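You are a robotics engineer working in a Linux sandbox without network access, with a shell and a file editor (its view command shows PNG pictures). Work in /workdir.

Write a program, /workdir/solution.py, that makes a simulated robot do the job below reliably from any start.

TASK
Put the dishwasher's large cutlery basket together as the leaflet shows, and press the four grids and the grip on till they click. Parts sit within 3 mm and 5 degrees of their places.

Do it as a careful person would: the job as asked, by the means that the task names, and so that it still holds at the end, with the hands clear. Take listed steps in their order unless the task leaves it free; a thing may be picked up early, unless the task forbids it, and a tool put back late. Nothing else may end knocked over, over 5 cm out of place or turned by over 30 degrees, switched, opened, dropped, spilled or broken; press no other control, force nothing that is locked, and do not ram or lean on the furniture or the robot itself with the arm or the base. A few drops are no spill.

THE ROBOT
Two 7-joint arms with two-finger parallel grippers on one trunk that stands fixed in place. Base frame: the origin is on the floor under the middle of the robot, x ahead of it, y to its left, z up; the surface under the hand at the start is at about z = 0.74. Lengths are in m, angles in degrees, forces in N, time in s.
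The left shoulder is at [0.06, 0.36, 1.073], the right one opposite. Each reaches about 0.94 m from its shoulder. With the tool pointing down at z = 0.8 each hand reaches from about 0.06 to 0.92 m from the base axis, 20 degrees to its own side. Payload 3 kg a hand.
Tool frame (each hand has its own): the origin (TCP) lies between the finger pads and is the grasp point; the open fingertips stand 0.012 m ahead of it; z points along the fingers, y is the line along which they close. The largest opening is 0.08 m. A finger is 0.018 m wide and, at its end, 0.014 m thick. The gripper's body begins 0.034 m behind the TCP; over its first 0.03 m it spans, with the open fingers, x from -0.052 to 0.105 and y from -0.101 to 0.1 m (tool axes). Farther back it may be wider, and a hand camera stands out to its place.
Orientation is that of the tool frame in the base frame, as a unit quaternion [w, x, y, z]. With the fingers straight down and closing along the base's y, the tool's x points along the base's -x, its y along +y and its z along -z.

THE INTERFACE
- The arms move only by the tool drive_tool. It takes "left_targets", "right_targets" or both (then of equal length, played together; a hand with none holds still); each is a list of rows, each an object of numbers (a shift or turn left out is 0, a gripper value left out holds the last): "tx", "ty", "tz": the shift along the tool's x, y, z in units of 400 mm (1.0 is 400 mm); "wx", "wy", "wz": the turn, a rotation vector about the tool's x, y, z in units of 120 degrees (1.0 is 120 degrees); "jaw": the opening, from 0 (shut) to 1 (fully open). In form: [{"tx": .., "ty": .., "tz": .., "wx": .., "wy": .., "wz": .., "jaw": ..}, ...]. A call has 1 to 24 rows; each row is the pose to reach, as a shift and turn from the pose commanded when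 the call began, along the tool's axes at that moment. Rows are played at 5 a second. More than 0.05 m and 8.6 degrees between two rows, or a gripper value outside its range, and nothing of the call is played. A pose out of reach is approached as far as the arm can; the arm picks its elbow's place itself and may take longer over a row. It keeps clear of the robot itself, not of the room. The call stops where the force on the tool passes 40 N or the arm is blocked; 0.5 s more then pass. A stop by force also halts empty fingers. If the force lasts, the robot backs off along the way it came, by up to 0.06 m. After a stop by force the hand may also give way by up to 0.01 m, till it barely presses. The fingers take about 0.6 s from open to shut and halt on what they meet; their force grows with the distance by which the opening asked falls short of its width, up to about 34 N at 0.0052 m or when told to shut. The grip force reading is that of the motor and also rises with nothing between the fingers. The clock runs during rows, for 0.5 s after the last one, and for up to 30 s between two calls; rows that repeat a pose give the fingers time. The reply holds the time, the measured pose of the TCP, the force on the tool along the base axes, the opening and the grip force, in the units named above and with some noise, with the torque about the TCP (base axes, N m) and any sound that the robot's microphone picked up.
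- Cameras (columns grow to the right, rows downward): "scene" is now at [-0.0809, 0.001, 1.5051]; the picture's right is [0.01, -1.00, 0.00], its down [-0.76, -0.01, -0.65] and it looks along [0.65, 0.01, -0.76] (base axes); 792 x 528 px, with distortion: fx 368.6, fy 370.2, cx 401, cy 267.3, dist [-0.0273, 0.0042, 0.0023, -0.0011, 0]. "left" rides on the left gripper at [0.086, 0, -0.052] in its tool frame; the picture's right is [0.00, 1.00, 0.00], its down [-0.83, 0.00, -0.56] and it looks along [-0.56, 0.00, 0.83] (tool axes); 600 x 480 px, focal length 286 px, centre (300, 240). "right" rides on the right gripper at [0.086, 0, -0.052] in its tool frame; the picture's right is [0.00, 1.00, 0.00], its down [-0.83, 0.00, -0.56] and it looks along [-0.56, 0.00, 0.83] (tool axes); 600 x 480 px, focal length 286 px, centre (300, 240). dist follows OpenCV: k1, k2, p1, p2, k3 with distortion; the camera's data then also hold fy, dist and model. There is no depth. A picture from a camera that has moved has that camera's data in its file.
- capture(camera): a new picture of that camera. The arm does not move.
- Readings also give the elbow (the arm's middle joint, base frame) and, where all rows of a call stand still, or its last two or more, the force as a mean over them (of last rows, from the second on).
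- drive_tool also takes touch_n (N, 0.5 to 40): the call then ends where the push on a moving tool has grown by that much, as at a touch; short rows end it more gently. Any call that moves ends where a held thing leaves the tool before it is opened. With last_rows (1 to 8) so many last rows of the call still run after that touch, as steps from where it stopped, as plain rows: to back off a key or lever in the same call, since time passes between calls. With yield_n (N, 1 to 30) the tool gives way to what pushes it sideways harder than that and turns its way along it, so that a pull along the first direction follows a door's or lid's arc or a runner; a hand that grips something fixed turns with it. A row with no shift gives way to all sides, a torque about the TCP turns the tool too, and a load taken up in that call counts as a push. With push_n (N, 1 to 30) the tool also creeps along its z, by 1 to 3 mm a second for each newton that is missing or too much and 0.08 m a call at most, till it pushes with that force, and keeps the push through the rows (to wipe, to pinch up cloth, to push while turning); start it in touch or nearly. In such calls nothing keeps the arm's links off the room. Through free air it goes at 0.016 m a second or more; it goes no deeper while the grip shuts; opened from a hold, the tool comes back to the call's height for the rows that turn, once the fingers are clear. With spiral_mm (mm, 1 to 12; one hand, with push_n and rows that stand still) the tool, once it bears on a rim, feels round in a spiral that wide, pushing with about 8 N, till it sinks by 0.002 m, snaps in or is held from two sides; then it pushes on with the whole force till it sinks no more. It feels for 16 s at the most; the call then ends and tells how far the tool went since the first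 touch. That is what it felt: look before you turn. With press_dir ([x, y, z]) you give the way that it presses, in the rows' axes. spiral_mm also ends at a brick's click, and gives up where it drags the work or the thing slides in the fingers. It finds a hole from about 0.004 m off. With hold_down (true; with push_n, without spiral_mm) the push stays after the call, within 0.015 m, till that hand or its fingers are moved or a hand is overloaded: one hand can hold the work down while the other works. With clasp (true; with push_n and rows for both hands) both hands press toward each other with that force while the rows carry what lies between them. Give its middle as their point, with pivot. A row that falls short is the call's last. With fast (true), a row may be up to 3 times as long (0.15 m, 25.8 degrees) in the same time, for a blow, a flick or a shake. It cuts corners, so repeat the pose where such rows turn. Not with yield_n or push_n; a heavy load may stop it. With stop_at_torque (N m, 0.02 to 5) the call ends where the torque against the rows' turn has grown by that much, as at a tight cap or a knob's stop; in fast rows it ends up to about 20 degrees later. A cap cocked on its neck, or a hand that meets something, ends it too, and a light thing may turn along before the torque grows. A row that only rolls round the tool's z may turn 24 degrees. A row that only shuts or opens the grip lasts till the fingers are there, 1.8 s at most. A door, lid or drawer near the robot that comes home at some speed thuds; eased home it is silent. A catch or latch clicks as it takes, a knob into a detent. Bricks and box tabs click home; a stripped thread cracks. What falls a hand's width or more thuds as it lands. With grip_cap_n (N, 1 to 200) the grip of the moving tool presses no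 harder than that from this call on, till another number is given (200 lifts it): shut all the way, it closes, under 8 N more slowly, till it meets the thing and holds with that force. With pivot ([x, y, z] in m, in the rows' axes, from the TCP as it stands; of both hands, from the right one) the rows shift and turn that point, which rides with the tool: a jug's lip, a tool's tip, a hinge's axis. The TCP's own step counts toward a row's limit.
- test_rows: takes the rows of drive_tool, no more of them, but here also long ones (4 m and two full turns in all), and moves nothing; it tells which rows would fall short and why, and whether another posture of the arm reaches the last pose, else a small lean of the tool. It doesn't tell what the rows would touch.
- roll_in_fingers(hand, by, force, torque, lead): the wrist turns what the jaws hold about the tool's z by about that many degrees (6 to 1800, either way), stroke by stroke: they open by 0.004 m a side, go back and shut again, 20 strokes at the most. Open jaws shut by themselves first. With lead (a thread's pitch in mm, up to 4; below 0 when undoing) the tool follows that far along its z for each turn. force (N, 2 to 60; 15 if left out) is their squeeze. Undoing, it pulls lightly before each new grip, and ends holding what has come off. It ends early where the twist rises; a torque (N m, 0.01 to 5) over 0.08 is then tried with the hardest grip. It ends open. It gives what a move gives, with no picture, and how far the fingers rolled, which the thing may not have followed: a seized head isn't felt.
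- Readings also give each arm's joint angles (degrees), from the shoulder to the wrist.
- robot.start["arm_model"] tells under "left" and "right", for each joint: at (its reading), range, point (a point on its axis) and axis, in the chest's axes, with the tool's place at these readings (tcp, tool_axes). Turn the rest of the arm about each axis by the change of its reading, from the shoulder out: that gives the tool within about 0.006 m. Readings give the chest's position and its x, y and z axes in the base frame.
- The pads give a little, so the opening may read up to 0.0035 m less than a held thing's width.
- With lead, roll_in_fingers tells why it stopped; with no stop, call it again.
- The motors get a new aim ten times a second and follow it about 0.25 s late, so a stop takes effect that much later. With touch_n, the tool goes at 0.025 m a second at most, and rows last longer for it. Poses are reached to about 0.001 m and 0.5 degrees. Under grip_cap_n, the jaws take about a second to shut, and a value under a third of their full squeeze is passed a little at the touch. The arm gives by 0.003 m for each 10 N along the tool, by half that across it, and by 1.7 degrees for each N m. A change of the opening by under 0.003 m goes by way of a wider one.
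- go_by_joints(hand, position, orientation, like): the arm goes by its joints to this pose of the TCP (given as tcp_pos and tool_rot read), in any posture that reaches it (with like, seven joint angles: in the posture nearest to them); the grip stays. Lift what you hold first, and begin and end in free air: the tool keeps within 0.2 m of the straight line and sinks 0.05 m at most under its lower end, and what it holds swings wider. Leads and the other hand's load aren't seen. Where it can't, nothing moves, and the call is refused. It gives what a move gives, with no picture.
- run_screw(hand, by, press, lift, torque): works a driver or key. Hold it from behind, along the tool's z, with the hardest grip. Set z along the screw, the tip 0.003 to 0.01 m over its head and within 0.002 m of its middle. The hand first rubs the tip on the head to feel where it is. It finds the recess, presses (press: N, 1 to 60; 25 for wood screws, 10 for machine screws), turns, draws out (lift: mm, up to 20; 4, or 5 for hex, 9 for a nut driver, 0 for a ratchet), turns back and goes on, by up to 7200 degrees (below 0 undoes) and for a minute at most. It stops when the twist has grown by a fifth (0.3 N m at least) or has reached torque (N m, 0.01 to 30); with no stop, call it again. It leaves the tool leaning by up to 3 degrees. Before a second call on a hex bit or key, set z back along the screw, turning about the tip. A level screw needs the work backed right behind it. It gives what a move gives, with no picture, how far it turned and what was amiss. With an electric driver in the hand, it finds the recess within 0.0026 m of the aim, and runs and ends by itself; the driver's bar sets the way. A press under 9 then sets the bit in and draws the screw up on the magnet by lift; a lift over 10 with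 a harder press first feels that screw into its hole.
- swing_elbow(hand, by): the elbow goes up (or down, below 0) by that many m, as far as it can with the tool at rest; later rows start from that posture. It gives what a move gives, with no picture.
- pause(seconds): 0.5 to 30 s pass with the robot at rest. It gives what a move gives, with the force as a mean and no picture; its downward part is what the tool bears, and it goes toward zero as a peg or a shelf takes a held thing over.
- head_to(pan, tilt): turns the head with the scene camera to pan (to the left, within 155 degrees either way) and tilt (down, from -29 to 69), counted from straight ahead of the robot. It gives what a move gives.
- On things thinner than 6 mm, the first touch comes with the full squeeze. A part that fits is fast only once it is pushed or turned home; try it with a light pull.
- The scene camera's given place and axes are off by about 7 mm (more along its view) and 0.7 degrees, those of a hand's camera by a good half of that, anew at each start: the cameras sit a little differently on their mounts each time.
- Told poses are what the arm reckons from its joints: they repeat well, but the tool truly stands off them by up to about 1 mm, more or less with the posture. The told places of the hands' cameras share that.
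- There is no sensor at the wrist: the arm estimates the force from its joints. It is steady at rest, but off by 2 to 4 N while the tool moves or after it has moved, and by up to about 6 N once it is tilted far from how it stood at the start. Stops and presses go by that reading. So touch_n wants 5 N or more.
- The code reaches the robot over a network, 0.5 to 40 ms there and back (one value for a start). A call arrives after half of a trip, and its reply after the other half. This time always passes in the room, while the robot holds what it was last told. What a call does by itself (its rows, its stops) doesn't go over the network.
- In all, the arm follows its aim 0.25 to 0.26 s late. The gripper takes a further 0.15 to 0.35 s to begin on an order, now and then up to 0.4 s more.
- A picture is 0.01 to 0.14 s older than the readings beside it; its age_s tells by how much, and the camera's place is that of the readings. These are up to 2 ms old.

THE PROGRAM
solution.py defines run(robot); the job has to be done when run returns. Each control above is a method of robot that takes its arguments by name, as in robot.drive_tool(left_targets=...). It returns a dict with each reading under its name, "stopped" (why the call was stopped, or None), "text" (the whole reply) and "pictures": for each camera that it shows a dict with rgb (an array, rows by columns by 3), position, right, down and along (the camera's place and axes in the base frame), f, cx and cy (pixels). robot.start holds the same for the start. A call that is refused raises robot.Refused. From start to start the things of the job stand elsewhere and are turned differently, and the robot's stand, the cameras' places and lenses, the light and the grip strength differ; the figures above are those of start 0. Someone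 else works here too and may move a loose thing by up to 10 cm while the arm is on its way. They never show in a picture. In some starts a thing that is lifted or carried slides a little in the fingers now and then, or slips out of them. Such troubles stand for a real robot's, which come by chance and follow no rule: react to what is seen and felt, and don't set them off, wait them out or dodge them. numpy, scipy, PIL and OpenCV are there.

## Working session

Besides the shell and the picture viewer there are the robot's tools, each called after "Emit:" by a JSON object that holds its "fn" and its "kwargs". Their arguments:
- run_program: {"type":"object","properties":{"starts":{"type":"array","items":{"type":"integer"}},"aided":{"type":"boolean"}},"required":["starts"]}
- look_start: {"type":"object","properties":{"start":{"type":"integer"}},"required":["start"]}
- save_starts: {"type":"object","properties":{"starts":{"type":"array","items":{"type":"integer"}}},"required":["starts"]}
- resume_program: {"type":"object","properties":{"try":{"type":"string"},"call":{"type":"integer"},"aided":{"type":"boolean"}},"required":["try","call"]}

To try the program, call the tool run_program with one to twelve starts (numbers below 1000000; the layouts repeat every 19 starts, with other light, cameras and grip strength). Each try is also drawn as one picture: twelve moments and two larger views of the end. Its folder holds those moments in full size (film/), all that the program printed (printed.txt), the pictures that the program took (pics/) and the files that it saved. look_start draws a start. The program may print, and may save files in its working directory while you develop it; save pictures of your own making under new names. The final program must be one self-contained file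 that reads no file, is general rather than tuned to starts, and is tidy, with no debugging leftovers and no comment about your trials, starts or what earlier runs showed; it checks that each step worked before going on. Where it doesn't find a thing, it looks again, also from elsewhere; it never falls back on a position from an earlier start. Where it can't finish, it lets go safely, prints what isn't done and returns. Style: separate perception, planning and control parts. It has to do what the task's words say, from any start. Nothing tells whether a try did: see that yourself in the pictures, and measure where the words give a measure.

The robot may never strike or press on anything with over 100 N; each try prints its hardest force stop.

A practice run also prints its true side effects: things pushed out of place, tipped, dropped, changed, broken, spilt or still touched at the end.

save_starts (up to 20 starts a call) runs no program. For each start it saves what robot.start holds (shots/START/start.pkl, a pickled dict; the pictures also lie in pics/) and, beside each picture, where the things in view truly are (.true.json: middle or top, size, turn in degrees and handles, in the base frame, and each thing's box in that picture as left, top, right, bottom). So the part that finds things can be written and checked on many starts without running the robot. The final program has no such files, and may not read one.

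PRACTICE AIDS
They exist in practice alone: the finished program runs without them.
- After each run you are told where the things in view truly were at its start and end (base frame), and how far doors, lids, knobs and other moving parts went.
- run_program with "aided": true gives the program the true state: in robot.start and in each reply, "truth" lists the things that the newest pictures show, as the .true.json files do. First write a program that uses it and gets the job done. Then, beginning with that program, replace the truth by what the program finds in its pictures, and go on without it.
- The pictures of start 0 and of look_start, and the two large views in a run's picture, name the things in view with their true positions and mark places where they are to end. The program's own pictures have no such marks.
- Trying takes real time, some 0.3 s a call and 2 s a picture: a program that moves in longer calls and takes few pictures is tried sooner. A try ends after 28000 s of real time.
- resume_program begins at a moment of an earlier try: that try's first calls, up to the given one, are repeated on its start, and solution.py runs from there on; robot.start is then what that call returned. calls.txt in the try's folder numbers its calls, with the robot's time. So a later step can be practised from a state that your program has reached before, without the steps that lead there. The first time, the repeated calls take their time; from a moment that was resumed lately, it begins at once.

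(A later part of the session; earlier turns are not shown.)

```bash
cd /workdir/dev; cat dev.py; echo ------; cat e9.py; echo ------; cat t_drop.py; echo -----; cat sm.sh par.sh; cat tools.py
```

```text
# ---- dev harness ----
import pickle, time, io, traceback, builtins
np.set_printoptions(precision=2,suppress=True,linewidth=200)
_log=open('log.txt','w'); _st=dict(n=0,t=0,truth=None,pics=0); _t0=time.time()
def vec(T): return to_vector(T)/spread(1,1)
def L(*a): builtins.print(*a,file=_log,flush=True)
def print(*a): builtins.print(*a); L('PRINT',*a)
_G={n:v for n,v in list(globals().items()) if isinstance(v,Kind)}
_G.update({n+'.'+a:getattr(v,a) for n,v in list(_G.items()) for a in ('shape','hull')}); _G['PALM']=PALM; _G['KNUCKLES']=KNUCKLES
_IDS={id(v):n for n,v in _G.items()}
def _flat(o):
    if isinstance(o,Picture): return ('Picture',{k:_flat(v) for k,v in o.__dict__.items() if k!='_layers'})
    if id(o) in _IDS: return ('G',_IDS[id(o)])
    if id(o) in _st.setdefault('rgb',{}): return ('rgb',_st['rgb'][id(o)][0])
    if isinstance(o,_Robot): return None
    if type(o).__name__ in ('Scene','Thing','Estimate','Body','Shape','Hand','Job'): return (type(o).__name__,{**{k:_flat(v) for k,v in o.__dict__.items()},'_id':id(o)})
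    if isinstance(o,(list,tuple)): return ('list',[_flat(v) for v in o])
    if isinstance(o,dict): return ('dict',{k:_flat(v) for k,v in o.items()})
    return o
class _Robot:
    def __init__(s,r): s.r=r; s.start=r.start; s.Refused=r.Refused
    def __getattr__(s,name):
        def call(**k):
            _st['n']+=1
            try: r=getattr(s.r,name)(**k)
            except s.Refused as e: L('   %d REFUSED'%_st['n'],name,e); raise
            if name=='capture':
                c=k['camera']; a=r['pictures'][c]['rgb']; _st.setdefault('rgb',{})[id(a)]=('%03d_%s'%(_st['n'],c),a); _st['pics']+=1; cv2.imwrite('c%03d_%s.png'%(_st['n'],c),a[...,::-1],[cv2.IMWRITE_PNG_COMPRESSION,1])
                if r.get('truth'): _st['truth']=r['truth']; pickle.dump(r['truth'],open('truth%03d.pkl'%_st['n'],'wb'))
                L('   %d pic %s'%(_st['n'],c),*[l for l in r['text'].split('\n') if 'heard' in l])
            elif name=='test_rows':
                if 'fall short' in r['text']: L('   %d test'%_st['n'],r['text'][:170])
            else:
                side='left' if 'left_targets' in k or k.get('hand')=='left' else 'right'
                extra=[l for l in r['text'].split('\n') if not l.startswith(('left_','right_','time','chest','head pan','truth')) and 'joints allow' not in l]
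                q=shift(*r[side+'_tcp_pos']); q[:3,:3]=Rotation.from_quat(np.roll(r[side+'_tool_rot'],-1)).as_matrix()
                L('   %d %s t=%.0f n=%d p=%s y=%.0f l=%.0f F=%s g=%.1f %s'%(_st['n'],side[0] if name=='drive_tool' else name,r['time'],len(k.get(side+'_targets',())),np.round(q[:3,3]*1000,1),heading(side,q)[0],lean_of(q@DOWN),np.round(r[side+'_contact_force']),r[side+'_finger_gap']*1000,'T%g'%k['touch_n'] if 'touch_n' in k else ''),*[e[:150] for e in extra],np.round(r[side+'_joint angles'])[[0,1,2,4,5]].astype(int))
                _st['t']=r['time']
            return r
        return call
_NAMES={'basket':'large','handle wall':'handle wall','divider':'small','grid':'spoon','grip':'handle grip'}
def _err(kind,pose):
    c=apply(pose,kind.shape.bounds.mean(0)); T=[o for o in _st['truth'] or () if o['name'].startswith(_NAMES.get(kind.name,'?')) and 'centre' in o]
    if not T: return ''
    o=min(T,key=lambda o:np.linalg.norm(c-o['centre']))
    return 'err %s %.1f'%(np.round((c-o['centre'])*1000,1),(yaw_of(pose)-o.get('yaw',0)+90)%180-90)
def _d(t): return '%s %s yaw %.1f lean %.1f %s'%(t.kind.name,np.round(t.pose[:3,3]*1000,1),yaw_of(t.pose),lean_of(t.pose),_err(t.kind,t.pose))
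_fit=fit; _last=[]
def fit(pictures,bodies,*a):
    o=_fit(pictures,bodies,*a); _last[:]=[b for b in bodies if b.estimate.sigma is not None]; return o
_track=track
def track(pictures,kind,pose,*a,**k):
    b=_track(pictures,kind,pose,*a,**k); L('      track',kind.name,vec(inverse(pose)@b.pose),'%.2f/%.2f/%d'%(b.support,b.weakest,b.count)); return b
def _wrap(name,show):
    f=getattr(Scene,name)
    def g(self,*a):
        pickle.dump(_flat([name,self,*a]),open('s%03d_%s%s.pkl'%(_st['n'],name,'_'+a[1].name.split()[-1] if name=='detect' else ''),'wb')); t=time.process_time()
        r=f(self,*a); L('  >',name,'%.1fs'%(time.process_time()-t),show(self,r,*a)); return r
    setattr(Scene,name,g)
def _q(): return ' '.join('%.2f/%.2f/%d'%(b.support,b.weakest,b.count) for b in _last)
_wrap('detect',lambda s,r,p,k:k.name+''.join('\n        '+_d(t) for t in r))
_wrap('confirm',lambda s,r,t,p:'%s %s'%(r,_d(t)))
_wrap('calibrate',lambda s,r,m,p:'%s %s %s %s'%(r,vec(m.pose),_q(),_d(s.basket)))
_wrap('gauge',lambda s,r,p,t,tool:'%s %s sway %s\n        %s\n        %s'%(r is not None,_q(),vec(p[-1].sway.pose),_d(s.basket),_d(t)))
_wrap('measure_leaflet',lambda s,r,p:s.leaflet and _d(s.leaflet))
_mb=Scene.measure_basket
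def _measure_basket(s,p,*a,**k):
    if s.basket is None: pickle.dump(_flat(['measure_basket',s,p]),open('s%03d_measure_basket.pkl'%_st['n'],'wb'))
    return _mb(s,p,*a,**k)
Scene.measure_basket=_measure_basket
_wrap('offset_from_seat',lambda s,r,*a:None if r is None else vec(r))
_fp=Job.fit_part
def _fit_part(self,kind,seat):
    L('== step',len(self.scene.fitted),kind.name,'call',_st['n'],'real %.0f cpu %.0f'%(time.time()-_t0,time.process_time())); pickle.dump(_flat(self),open('job%03d.pkl'%_st['n'],'wb')); _fp(self,kind,seat)
Job.fit_part=_fit_part
_en=Job.enter
def _enter(hand,tool,*a):
    L('  > enter correction',vec(inverse(raised(tool,hand.height_over(tool)))@hand.pose)); r=_en(hand,tool,*a); L('  > enter',hand.load.name,r,vec(inverse(tool)@hand.pose))
    if not r: _st['blocked']=_st.get('blocked',0)+1
    return r
Job.enter=staticmethod(_enter)
def run(robot):
    try: Job(_Robot(robot)).run()
    except Exception: print(traceback.format_exc()[-900:])
    print('calls %d pics %d sim %.0f real %.0f cpu %.0f blocked %d'%(_st['n'],_st['pics'],_st['t'],time.time()-_t0,time.process_time(),_st.get('blocked',0)))
------

# drop experiment
def emulate_slip(hand, poses, j):
    """play poses up to j, open, go on 4 rows, shut"""
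    while j > 18:
        hand.drive(poses[:12]); poses, j = poses[12:], j - 12
    batch = (list(poses) + [poses[-1]] * 6)[:j + 5]
    rows = hand.rows(batch); r = rows[hand.side + '_targets']
    r[j]['jaw'] = (hand.gap + 0.005) / WIDE
    hand.load = None
    hand.read(hand.robot.drive_tool(**rows)); hand.grip(0)
    return batch[j]

def run(robot):
    job = Job(_Robot(robot)); rng = np.random.default_rng(int(abs(robot.start['left_tcp_pos'][0]) * 1e6 + robot.start['pictures']['left']['rgb'].sum()))
    job.persist(job.get_ready); out = []
    first = rng.random() < 0.5
    for n, (kind, seat) in enumerate(STEPS):
        try:
            if kind is WALL and first:
                job.persist(job.fit_part, kind, seat); continue
            hand = job.fetch(kind, seat)
            _, goal, _ = plan_setting(hand.side, kind, hand.hold, both_ways(job.scene.basket.pose @ seat), job.scene.cloud())
            job.park(job.other(hand))
            poses = job.find_way(hand, raised(goal @ hand.hold, CRUISE - goal[2, 3]))
            j = int(rng.integers(0, len(poses))); hold = hand.hold
            at = emulate_slip(hand, poses, j) @ inverse(hold)
            where = np.r_[(at[:2, 3] + hand.pose[:2, 3]) / 2, TABLE]
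            pic = job.look(hand, where, 0.36, [bearing(hand.side, where)], 5)
            pickle.dump(_flat(['drop', job.scene, pic, kind, at]), open('d%d.pkl' % n, 'wb')); pickle.dump(_st['truth'], open('dt%d.pkl' % n, 'wb'))
            L('DROP', n, kind.name, j, len(poses), vec(at)[:3], _st['n'])
        except Trouble as e:
            L('TROUBLE', n, e)
------
from tools import *
import tools
_ff=fitted_from; Q={}
def ff(*a):
    b=_ff(*a); Q[id(b.pose)]=b; return b
tools.fitted_from=ff
for s in map(int,sys.argv[2:]):
    for n in eval(sys.argv[1]):
        d='/workdir/runs/017_start%d/'%s
        if not os.path.exists(d+'d%d.pkl'%n): continue
        _,S,p,k,at=snap(d+'d%d.pkl'%n); T=[o for o in load(d+'dt%d.pkl'%n) if o['name'].startswith(NAMES[k.name])]
        T=[o for o in T if all(np.linalg.norm(x.middle-o['centre'])>.01 for x in S.loose)]
        t=time.time(); f=S.detect(p,k,True); txt=''
        for x in f[:5]:
            o=min(T,key=lambda o:np.linalg.norm(x.middle-o['centre'])) if T else dict(centre=[0,0,0],tilt=0); e=(x.middle-o['centre'])*1000; b=Q[id(x.pose)]
            txt+=' | %s%d/%d e%s t%d/%d'%('' if np.linalg.norm(e)<15 else 'X',b.support*100,b.count,e.round().astype(int),min(lean_of(x.pose),180-lean_of(x.pose)),o['tilt'])
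        print(s,n,'%.0fs'%(time.time()-t),'T',[(o['tilt'],int(o['centre'][2]*1000-740)) for o in T],txt,flush=True)
-----
#!/bin/bash
# summary of a run's log
grep -E 'PRINT|== step|> enter [a-z ]*(True|False)|calibrate|offset_from|> confirm.*False|> gauge.*False|REFUSED|heard: [^s]|left the|out of reach|limit' /workdir/runs/$1/log.txt | cut -c1-${2:-150}
#!/bin/bash
export OMP_NUM_THREADS=1 OPENBLAS_NUM_THREADS=1
(python3 $1 0 1 2 3 4 5 6 7 8 9 > /tmp/a.txt 2>&1 &  python3 $1 10 11 12 13 14 15 16 17 18 > /tmp/b.txt 2>&1; wait); cat /tmp/a.txt /tmp/b.txt
import pickle,glob,sys,os,time
_d=os.path.dirname(os.path.abspath(__file__))
for _f in sorted(glob.glob(_d+'/p[0-9]_*.py')): exec(compile(open(_f).read(),_f,'exec'))
np.set_printoptions(precision=2,suppress=True,linewidth=170)
def load(f): return pickle.load(open(f,'rb'))
def vec(T): return to_vector(T)/spread(1,1)
def overlay(outlines,pic,sc=3,gam=0.6,crop=True,pad=15):
    im=(255*(pic.rgb[...,::-1]/255.)**gam).astype(np.uint8)
    im=cv2.resize(im,None,fx=sc,fy=sc,interpolation=cv2.INTER_CUBIC); allp=[]
    for o in outlines:
        if o.picture is not pic: continue
        o.locate(); m=o.left_over if hasattr(o,'left_over') else np.zeros(len(o.index)); w=getattr(o,'weights',np.ones(len(m)))
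        for p,mm,ww in zip(o.pixels[o.room>0],m[o.room>0],w[o.room>0]):
            c=(0,255,0) if abs(mm)<0.6 and ww>0.2 else ((0,0,255) if ww>0.2 else (255,128,0))
            q=((p+0.5)*sc-0.5)*16
            cv2.circle(im,(int(q[0]),int(q[1])),16,c,-1,cv2.LINE_AA,4)
        allp.append(o.pixels)
    if crop and allp and len(np.concatenate(allp)):
        a=np.concatenate(allp); lo=np.maximum((a.min(0)-pad)*sc,0).astype(int); hi=((a.max(0)+pad)*sc).astype(int)
        im=im[lo[1]:hi[1],lo[0]:hi[0]]
    return np.ascontiguousarray(im[::-1,::-1])
def tile(ims,cols,out=None):
    rows=[]
    for i in range(0,len(ims),cols):
        r=ims[i:i+cols]; h=max(a.shape[0] for a in r)
        rows.append(np.hstack([np.pad(a,((0,h-a.shape[0]),(0,4),(0,0))) for a in r]))
    w=max(a.shape[1] for a in rows)
    m=np.vstack([np.pad(a,((0,4),(0,w-a.shape[1]),(0,0))) for a in rows])
    if out: cv2.imwrite('/workdir/pics/'+out+'.png',m)
    return m
def rect(pic,T,u,v,w,ur,vr,ppm=8,gam=0.6,tick=10):
    """rectify onto the plane: axis u horizontally, v vertically (up), third coordinate w (mm)"""
    U=np.arange(ur[0],ur[1],1/ppm);V=np.arange(vr[1],vr[0],-1/ppm)
    P=np.full((len(V),len(U),3),float(w));P[...,u]=U[None];P[...,v]=V[:,None]
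    px=pic.project(apply(T,P.reshape(-1,3)*MM))[0].reshape(len(V),len(U),2)
    raw=sample(pic.rgb.astype(np.float32),px).clip(0,255)
    im=np.ascontiguousarray((255*(raw[...,::-1]/255.)**gam).astype(np.uint8))
    for a in range(int(np.ceil(ur[0])),int(ur[1])+1):
        x=int(round((a-ur[0])*ppm)); cv2.line(im,(x,0),(x,12 if a%5==0 else 5),(0,255,255),1)
        if a%tick==0: cv2.putText(im,str(a),(x-8,24),0,0.4,(0,255,255),1)
    for a in range(int(np.ceil(vr[0])),int(vr[1])+1):
        y=int(round((vr[1]-a)*ppm)); cv2.line(im,(0,y),(12 if a%5==0 else 5,y),(0,255,255),1)
        if a%tick==0: cv2.putText(im,str(a),(14,y+4),0,0.4,(0,255,255),1)
    return im
def edges_along(pic,T,a,b,avg,n=9,thr=3,tone='white'):
    """edges met on the segment a..b (mm), averaged over +-avg"""
    a,b,avg=map(lambda q:np.array(q,float),(a,b,avg)); L=np.linalg.norm(b-a); s=np.arange(0,L,0.05)
    P=a+s[None,:,None]*(b-a)/L+np.linspace(-1,1,n)[:,None,None]*avg
    px=pic.project(apply(T,P.reshape(-1,3)*MM))[0].reshape(n,len(s),2)
    from scipy.ndimage import gaussian_filter1d
    from scipy.signal import find_peaks
    pr=sample(pic.layer(tone),px).mean(0)[:,None]; g=gaussian_filter1d(pr,4,axis=0,order=1)*20
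    m=np.sqrt((g**2).mean(1)); k=int(np.argmax(abs(b-a)))
    return ' '.join('%.2f%s'%(a[k]+s[i]*(b-a)[k]/L,'+' if g[i].sum()>0 else '-') for i in find_peaks(m,height=thr,prominence=thr/2)[0])

def tune(make,par,steps,pics,bodies,others=(),rounds=2):
    def loss(par):
        S=make(**par); bs=[Body(S,b.pose,b.sigma) for b in bodies]
        outs=fit(pics,bs+list(others),(2,1.5))
        r=np.concatenate([o.left_over[o.weights>0.2] for o in outs])
        return np.mean(r**2/(r**2+0.3**2)),bs
    best,bs=loss(par); print('start',round(best,4))
    for r in range(rounds):
        for k in steps:
            for sg in (1,-1):
                while True:
                    q=dict(par); q[k]=round(q[k]+sg*steps[k],3); l,b2=loss(q)
                    if l<best-1e-4: best,par,bodies=l,q,b2
                    else: break
        print(round(best,4),par)
    return par
def rundir(i): return '/workdir/runs/%s_start%d/'%('010' if i<12 else '011',i)
def survey_pic(i,n):
    d=load(rundir(i)+n+'.pkl'); p=Picture(d['pic'],Estimate(np.eye(4)),[Body(fingers(.08),Estimate(d['pose']))]); p.truth=d['truth']; return p
def truths(i):
    out={}
    for n in ('r0','l0','l1','r1'):
        for o in load(rundir(i)+n+'.pkl')['truth']:
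            if 'yaw' in o: out[o['name'],tuple(o['centre'])]=o
    return list(out.values())
NAMES={'basket':'large','handle wall':'handle wall','divider':'small','grid':'spoon','grip':'handle grip','leaflet':'cutlery basket leaf'}
def tpose(o):
    if o['name'].startswith('cutlery basket leaf'): return shift(*o['centre'][:2],.744)@turn('z',o['yaw'])@shift(0,-.097)@LEAFLET_LEAN
    return shift(o['centre'][0],o['centre'][1],o['centre'][2]-o['size'][2]/2)@turn('z',o['yaw'])
def true_poses(T,kind): return [tpose(o) for o in T if o['name'].startswith(NAMES[kind.name])]
def bgr(p,g=.7): return np.ascontiguousarray((255*(p.rgb[::-1,::-1,::-1]/255.)**g).astype(np.uint8))
def snap(path):
    """load a snapshot made by dev.py"""
    path=path if path.startswith('/') else glob.glob('/workdir/runs/'+path+'*')[0]
    d=os.path.dirname(path); seen={}
    def un(o):
        if not isinstance(o,tuple): return o
        t,v=o
        if t=='G': return eval(v)
        if t=='rgb': return np.ascontiguousarray(cv2.imread(d+'/c'+v+'.png')[...,::-1])
        if t=='list': return [un(x) for x in v]
        if t=='dict': return {k:un(x) for k,x in v.items()}
        if v.get('_id') in seen: return seen[v['_id']]
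        x=object.__new__(globals()[t])
        if '_id' in v: seen[v['_id']]=x
        x.__dict__.update({k:un(y) for k,y in v.items()})
        if t=='Picture': x._layers={}
        return x
    return un(load(path))
def show(pics,bodies,out,sc=2,cols=2,crop=True):
    outs=[]
    for p in pics:
        for b in bodies:
            if getattr(b,'show',True):
                o=Outline(p,b,bodies); o.match(1.5); o.left_over=o.misses(); outs.append(o)
    tile([overlay(outs,p,sc,crop=crop) for p in pics],cols,out)
def regauge(f,sc=4,pad=25,what='part'):
    _,S,pics,part,tool=snap(f); p0=part.pose; b=S.gauge(pics,part,tool)
    hb=part.body(); bb=S.basket.body(); sc_=S.screens(S.basket); outs=[]
    for p in pics:
        for body in ([hb] if what=='part' else [bb]):
            o=Outline(p,body,[hb,bb,*sc_]); o.match(1.5); o.left_over=o.misses(); outs.append(o)
    return [overlay(outs,p,sc,pad=pad) for p in pics],S,part,tool,b
```

```bash
cd /workdir/dev; mkdir -p old5; cp p*.py dev.py old5/; grep -h -B3 -A3 -E 'left the|slipped' /workdir/runs/01[3-6]_*/log.txt | cut -c1-260 | head -40; ls /workdir/runs | tail -30 | tr '\n' ' '; grep -h -B12 "isn't where" /workdir/runs/017_start3/log.txt | cut -c1-170 | head -40
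```

```text
   309 r t=603 n=9 p=[ 753.9 -202.3  769.6] y=82 l=1 F=[ 0. -1. -0.] g=24.8 T8
   310 r t=604 n=1 p=[ 753.9 -202.2  769.6] y=82 l=1 F=[ 0. -1. -0.] g=4.3 
   311 r t=605 n=3 p=[ 753.7 -202.1  810.2] y=82 l=1 F=[-0.  0. -1.] g=4.3 
   313 r t=609 n=21 p=[458.1  -0.1 863. ] y=-0 l=0 F=[-1.  1. -0.] g=0.0  heard: thud stopped in row 20 (right hand): the held thing left the tool; the commanded pose is now the measured one
PRINT Trying again: the grid slipped out of the right hand.
== step 8 grid call 313 real 1103 cpu 260
   315 r t=613 n=15 p=[ 435.1 -381.1 1063.3] y=0 l=10 F=[-0. -1. -1.] g=79.7 
   316 pic right
--
   73 l t=148 n=9 p=[675.  311.7 825.7] y=-89 l=0 F=[ 0. -2.  2.] g=23.0 T8 [ 133  -53 -123  -57   53]
   74 l t=149 n=1 p=[674.9 311.8 825.7] y=-89 l=0 F=[-0. -1.  1.] g=2.6  [ 133  -53 -123  -57   54]
   75 l t=150 n=3 p=[675.  311.2 865.3] y=-89 l=0 F=[ 1. -1.  1.] g=0.0  [ 130  -50 -119  -54   56]
PRINT Trying again: the divider slipped out of the left hand.
== step 1 divider call 75 real 408 cpu 68
   77 l t=152 n=8 p=[713.1 361.5 944.4] y=-40 l=5 F=[ 2.  1. -1.] g=79.7  [ 127  -42 -119  -41   56]
   78 pic left
011_start18 012_start0 013_start0 014_start1 014_start10 014_start12 015_start21 015_start23 015_start27 015_start29 015_start31 015_start33 016_start41 016_start43 016_start44 016_start45 016_start46 016_start47 016_start49 016_start50 016_start51 016_start53 016_start54 016_start55 017_start0 017_start13 017_start2 017_start3 017_start5 017_start6         grid [ 663.2 -277.9  742. ] yaw 133.0 lean 1.7 err [ 0.3 -0.3 -2.6] -0.0
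        grid [ 719.1 -459.1  742.1] yaw 17.0 lean 2.0 err [ 1.3 -0.8 -2.4] -0.0
   130 l t=227 n=16 p=[512.5 -99.  937.3] y=-70 l=5 F=[ 1. -0. -2.] g=79.6  [ 59  24 -15  12  45]
   131 pic left
      track grid [ 0.6   0.76  1.9   0.09 -0.34 -0.28] 0.90/0.90/320
  > confirm 0.3s True grid [ 547.4 -191.5  741.6] yaw 58.2 lean 5.0 err [ 0.1  0.5 -0.9] 0.2
   133 l t=230 n=9 p=[ 546.5 -189.1  828.5] y=-122 l=5 F=[-1. -1.  1.] g=79.6  [51 48 -4  7 43]
   134 pic left
      track grid [ 0.08  0.09  0.21 -0.02 -0.07  0.  ] 0.45/0.01/325
  > confirm 0.9s False grid [ 547.4 -191.5  741.6] yaw 58.2 lean 5.0 err [  6.1 -57.5   1.1] 1.2
  > detect 0.3s grid
        grid [ 540.9 -136.   740.1] yaw 56.7 lean 1.1 err [-0.4 -3.1 -0.4] -0.3
TROUBLE 5 a grid isn't where it was
--
   150 r t=252 n=8 p=[ 700.1 -322.   919.4] y=-0 l=1 F=[-2. -0. -0.] g=8.6  heard: thud [-26  31  32 -21  52]
   151 r t=253 n=1 p=[ 700.1 -322.1  919.5] y=-0 l=1 F=[-2. -0.  0.] g=0.0  [-26  31  32 -21  52]
   153 r t=255 n=7 p=[ 573.6 -390.7  974.7] y=-0 l=5 F=[-1.  2. -1.] g=80.0  [-40   0  37   0  40]
   154 pic right
DROP 6 grid 3 17 [ 718.94 -459.52  893.24] 154
   156 r t=257 n=9 p=[ 441.6 -153.1  941.2] y=10 l=5 F=[-1. -1.  0.] g=80.0  [-22 -14  54  18  33]
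   157 pic right
      track grid [ 5.86 18.56 -1.62  0.73  1.22  1.58] 0.62/0.62/223
  > confirm 0.4s False grid [ 540.9 -136.   740.1] yaw 56.7 lean 1.1 err [  3.6 -30.1   0.6] -1.3
  > detect 0.8s grid
        grid [ 537.4 -106.7  738.4] yaw 58.2 lean 0.2 err [ 0.4 -0.6 -1.1] 0.2
        grid [ 720.7 -458.2  742.6] yaw 17.0 lean 1.7 err [ 2.9 -0.8 -1.9] 0.0
TROUBLE 7 a grid isn't where it was
```

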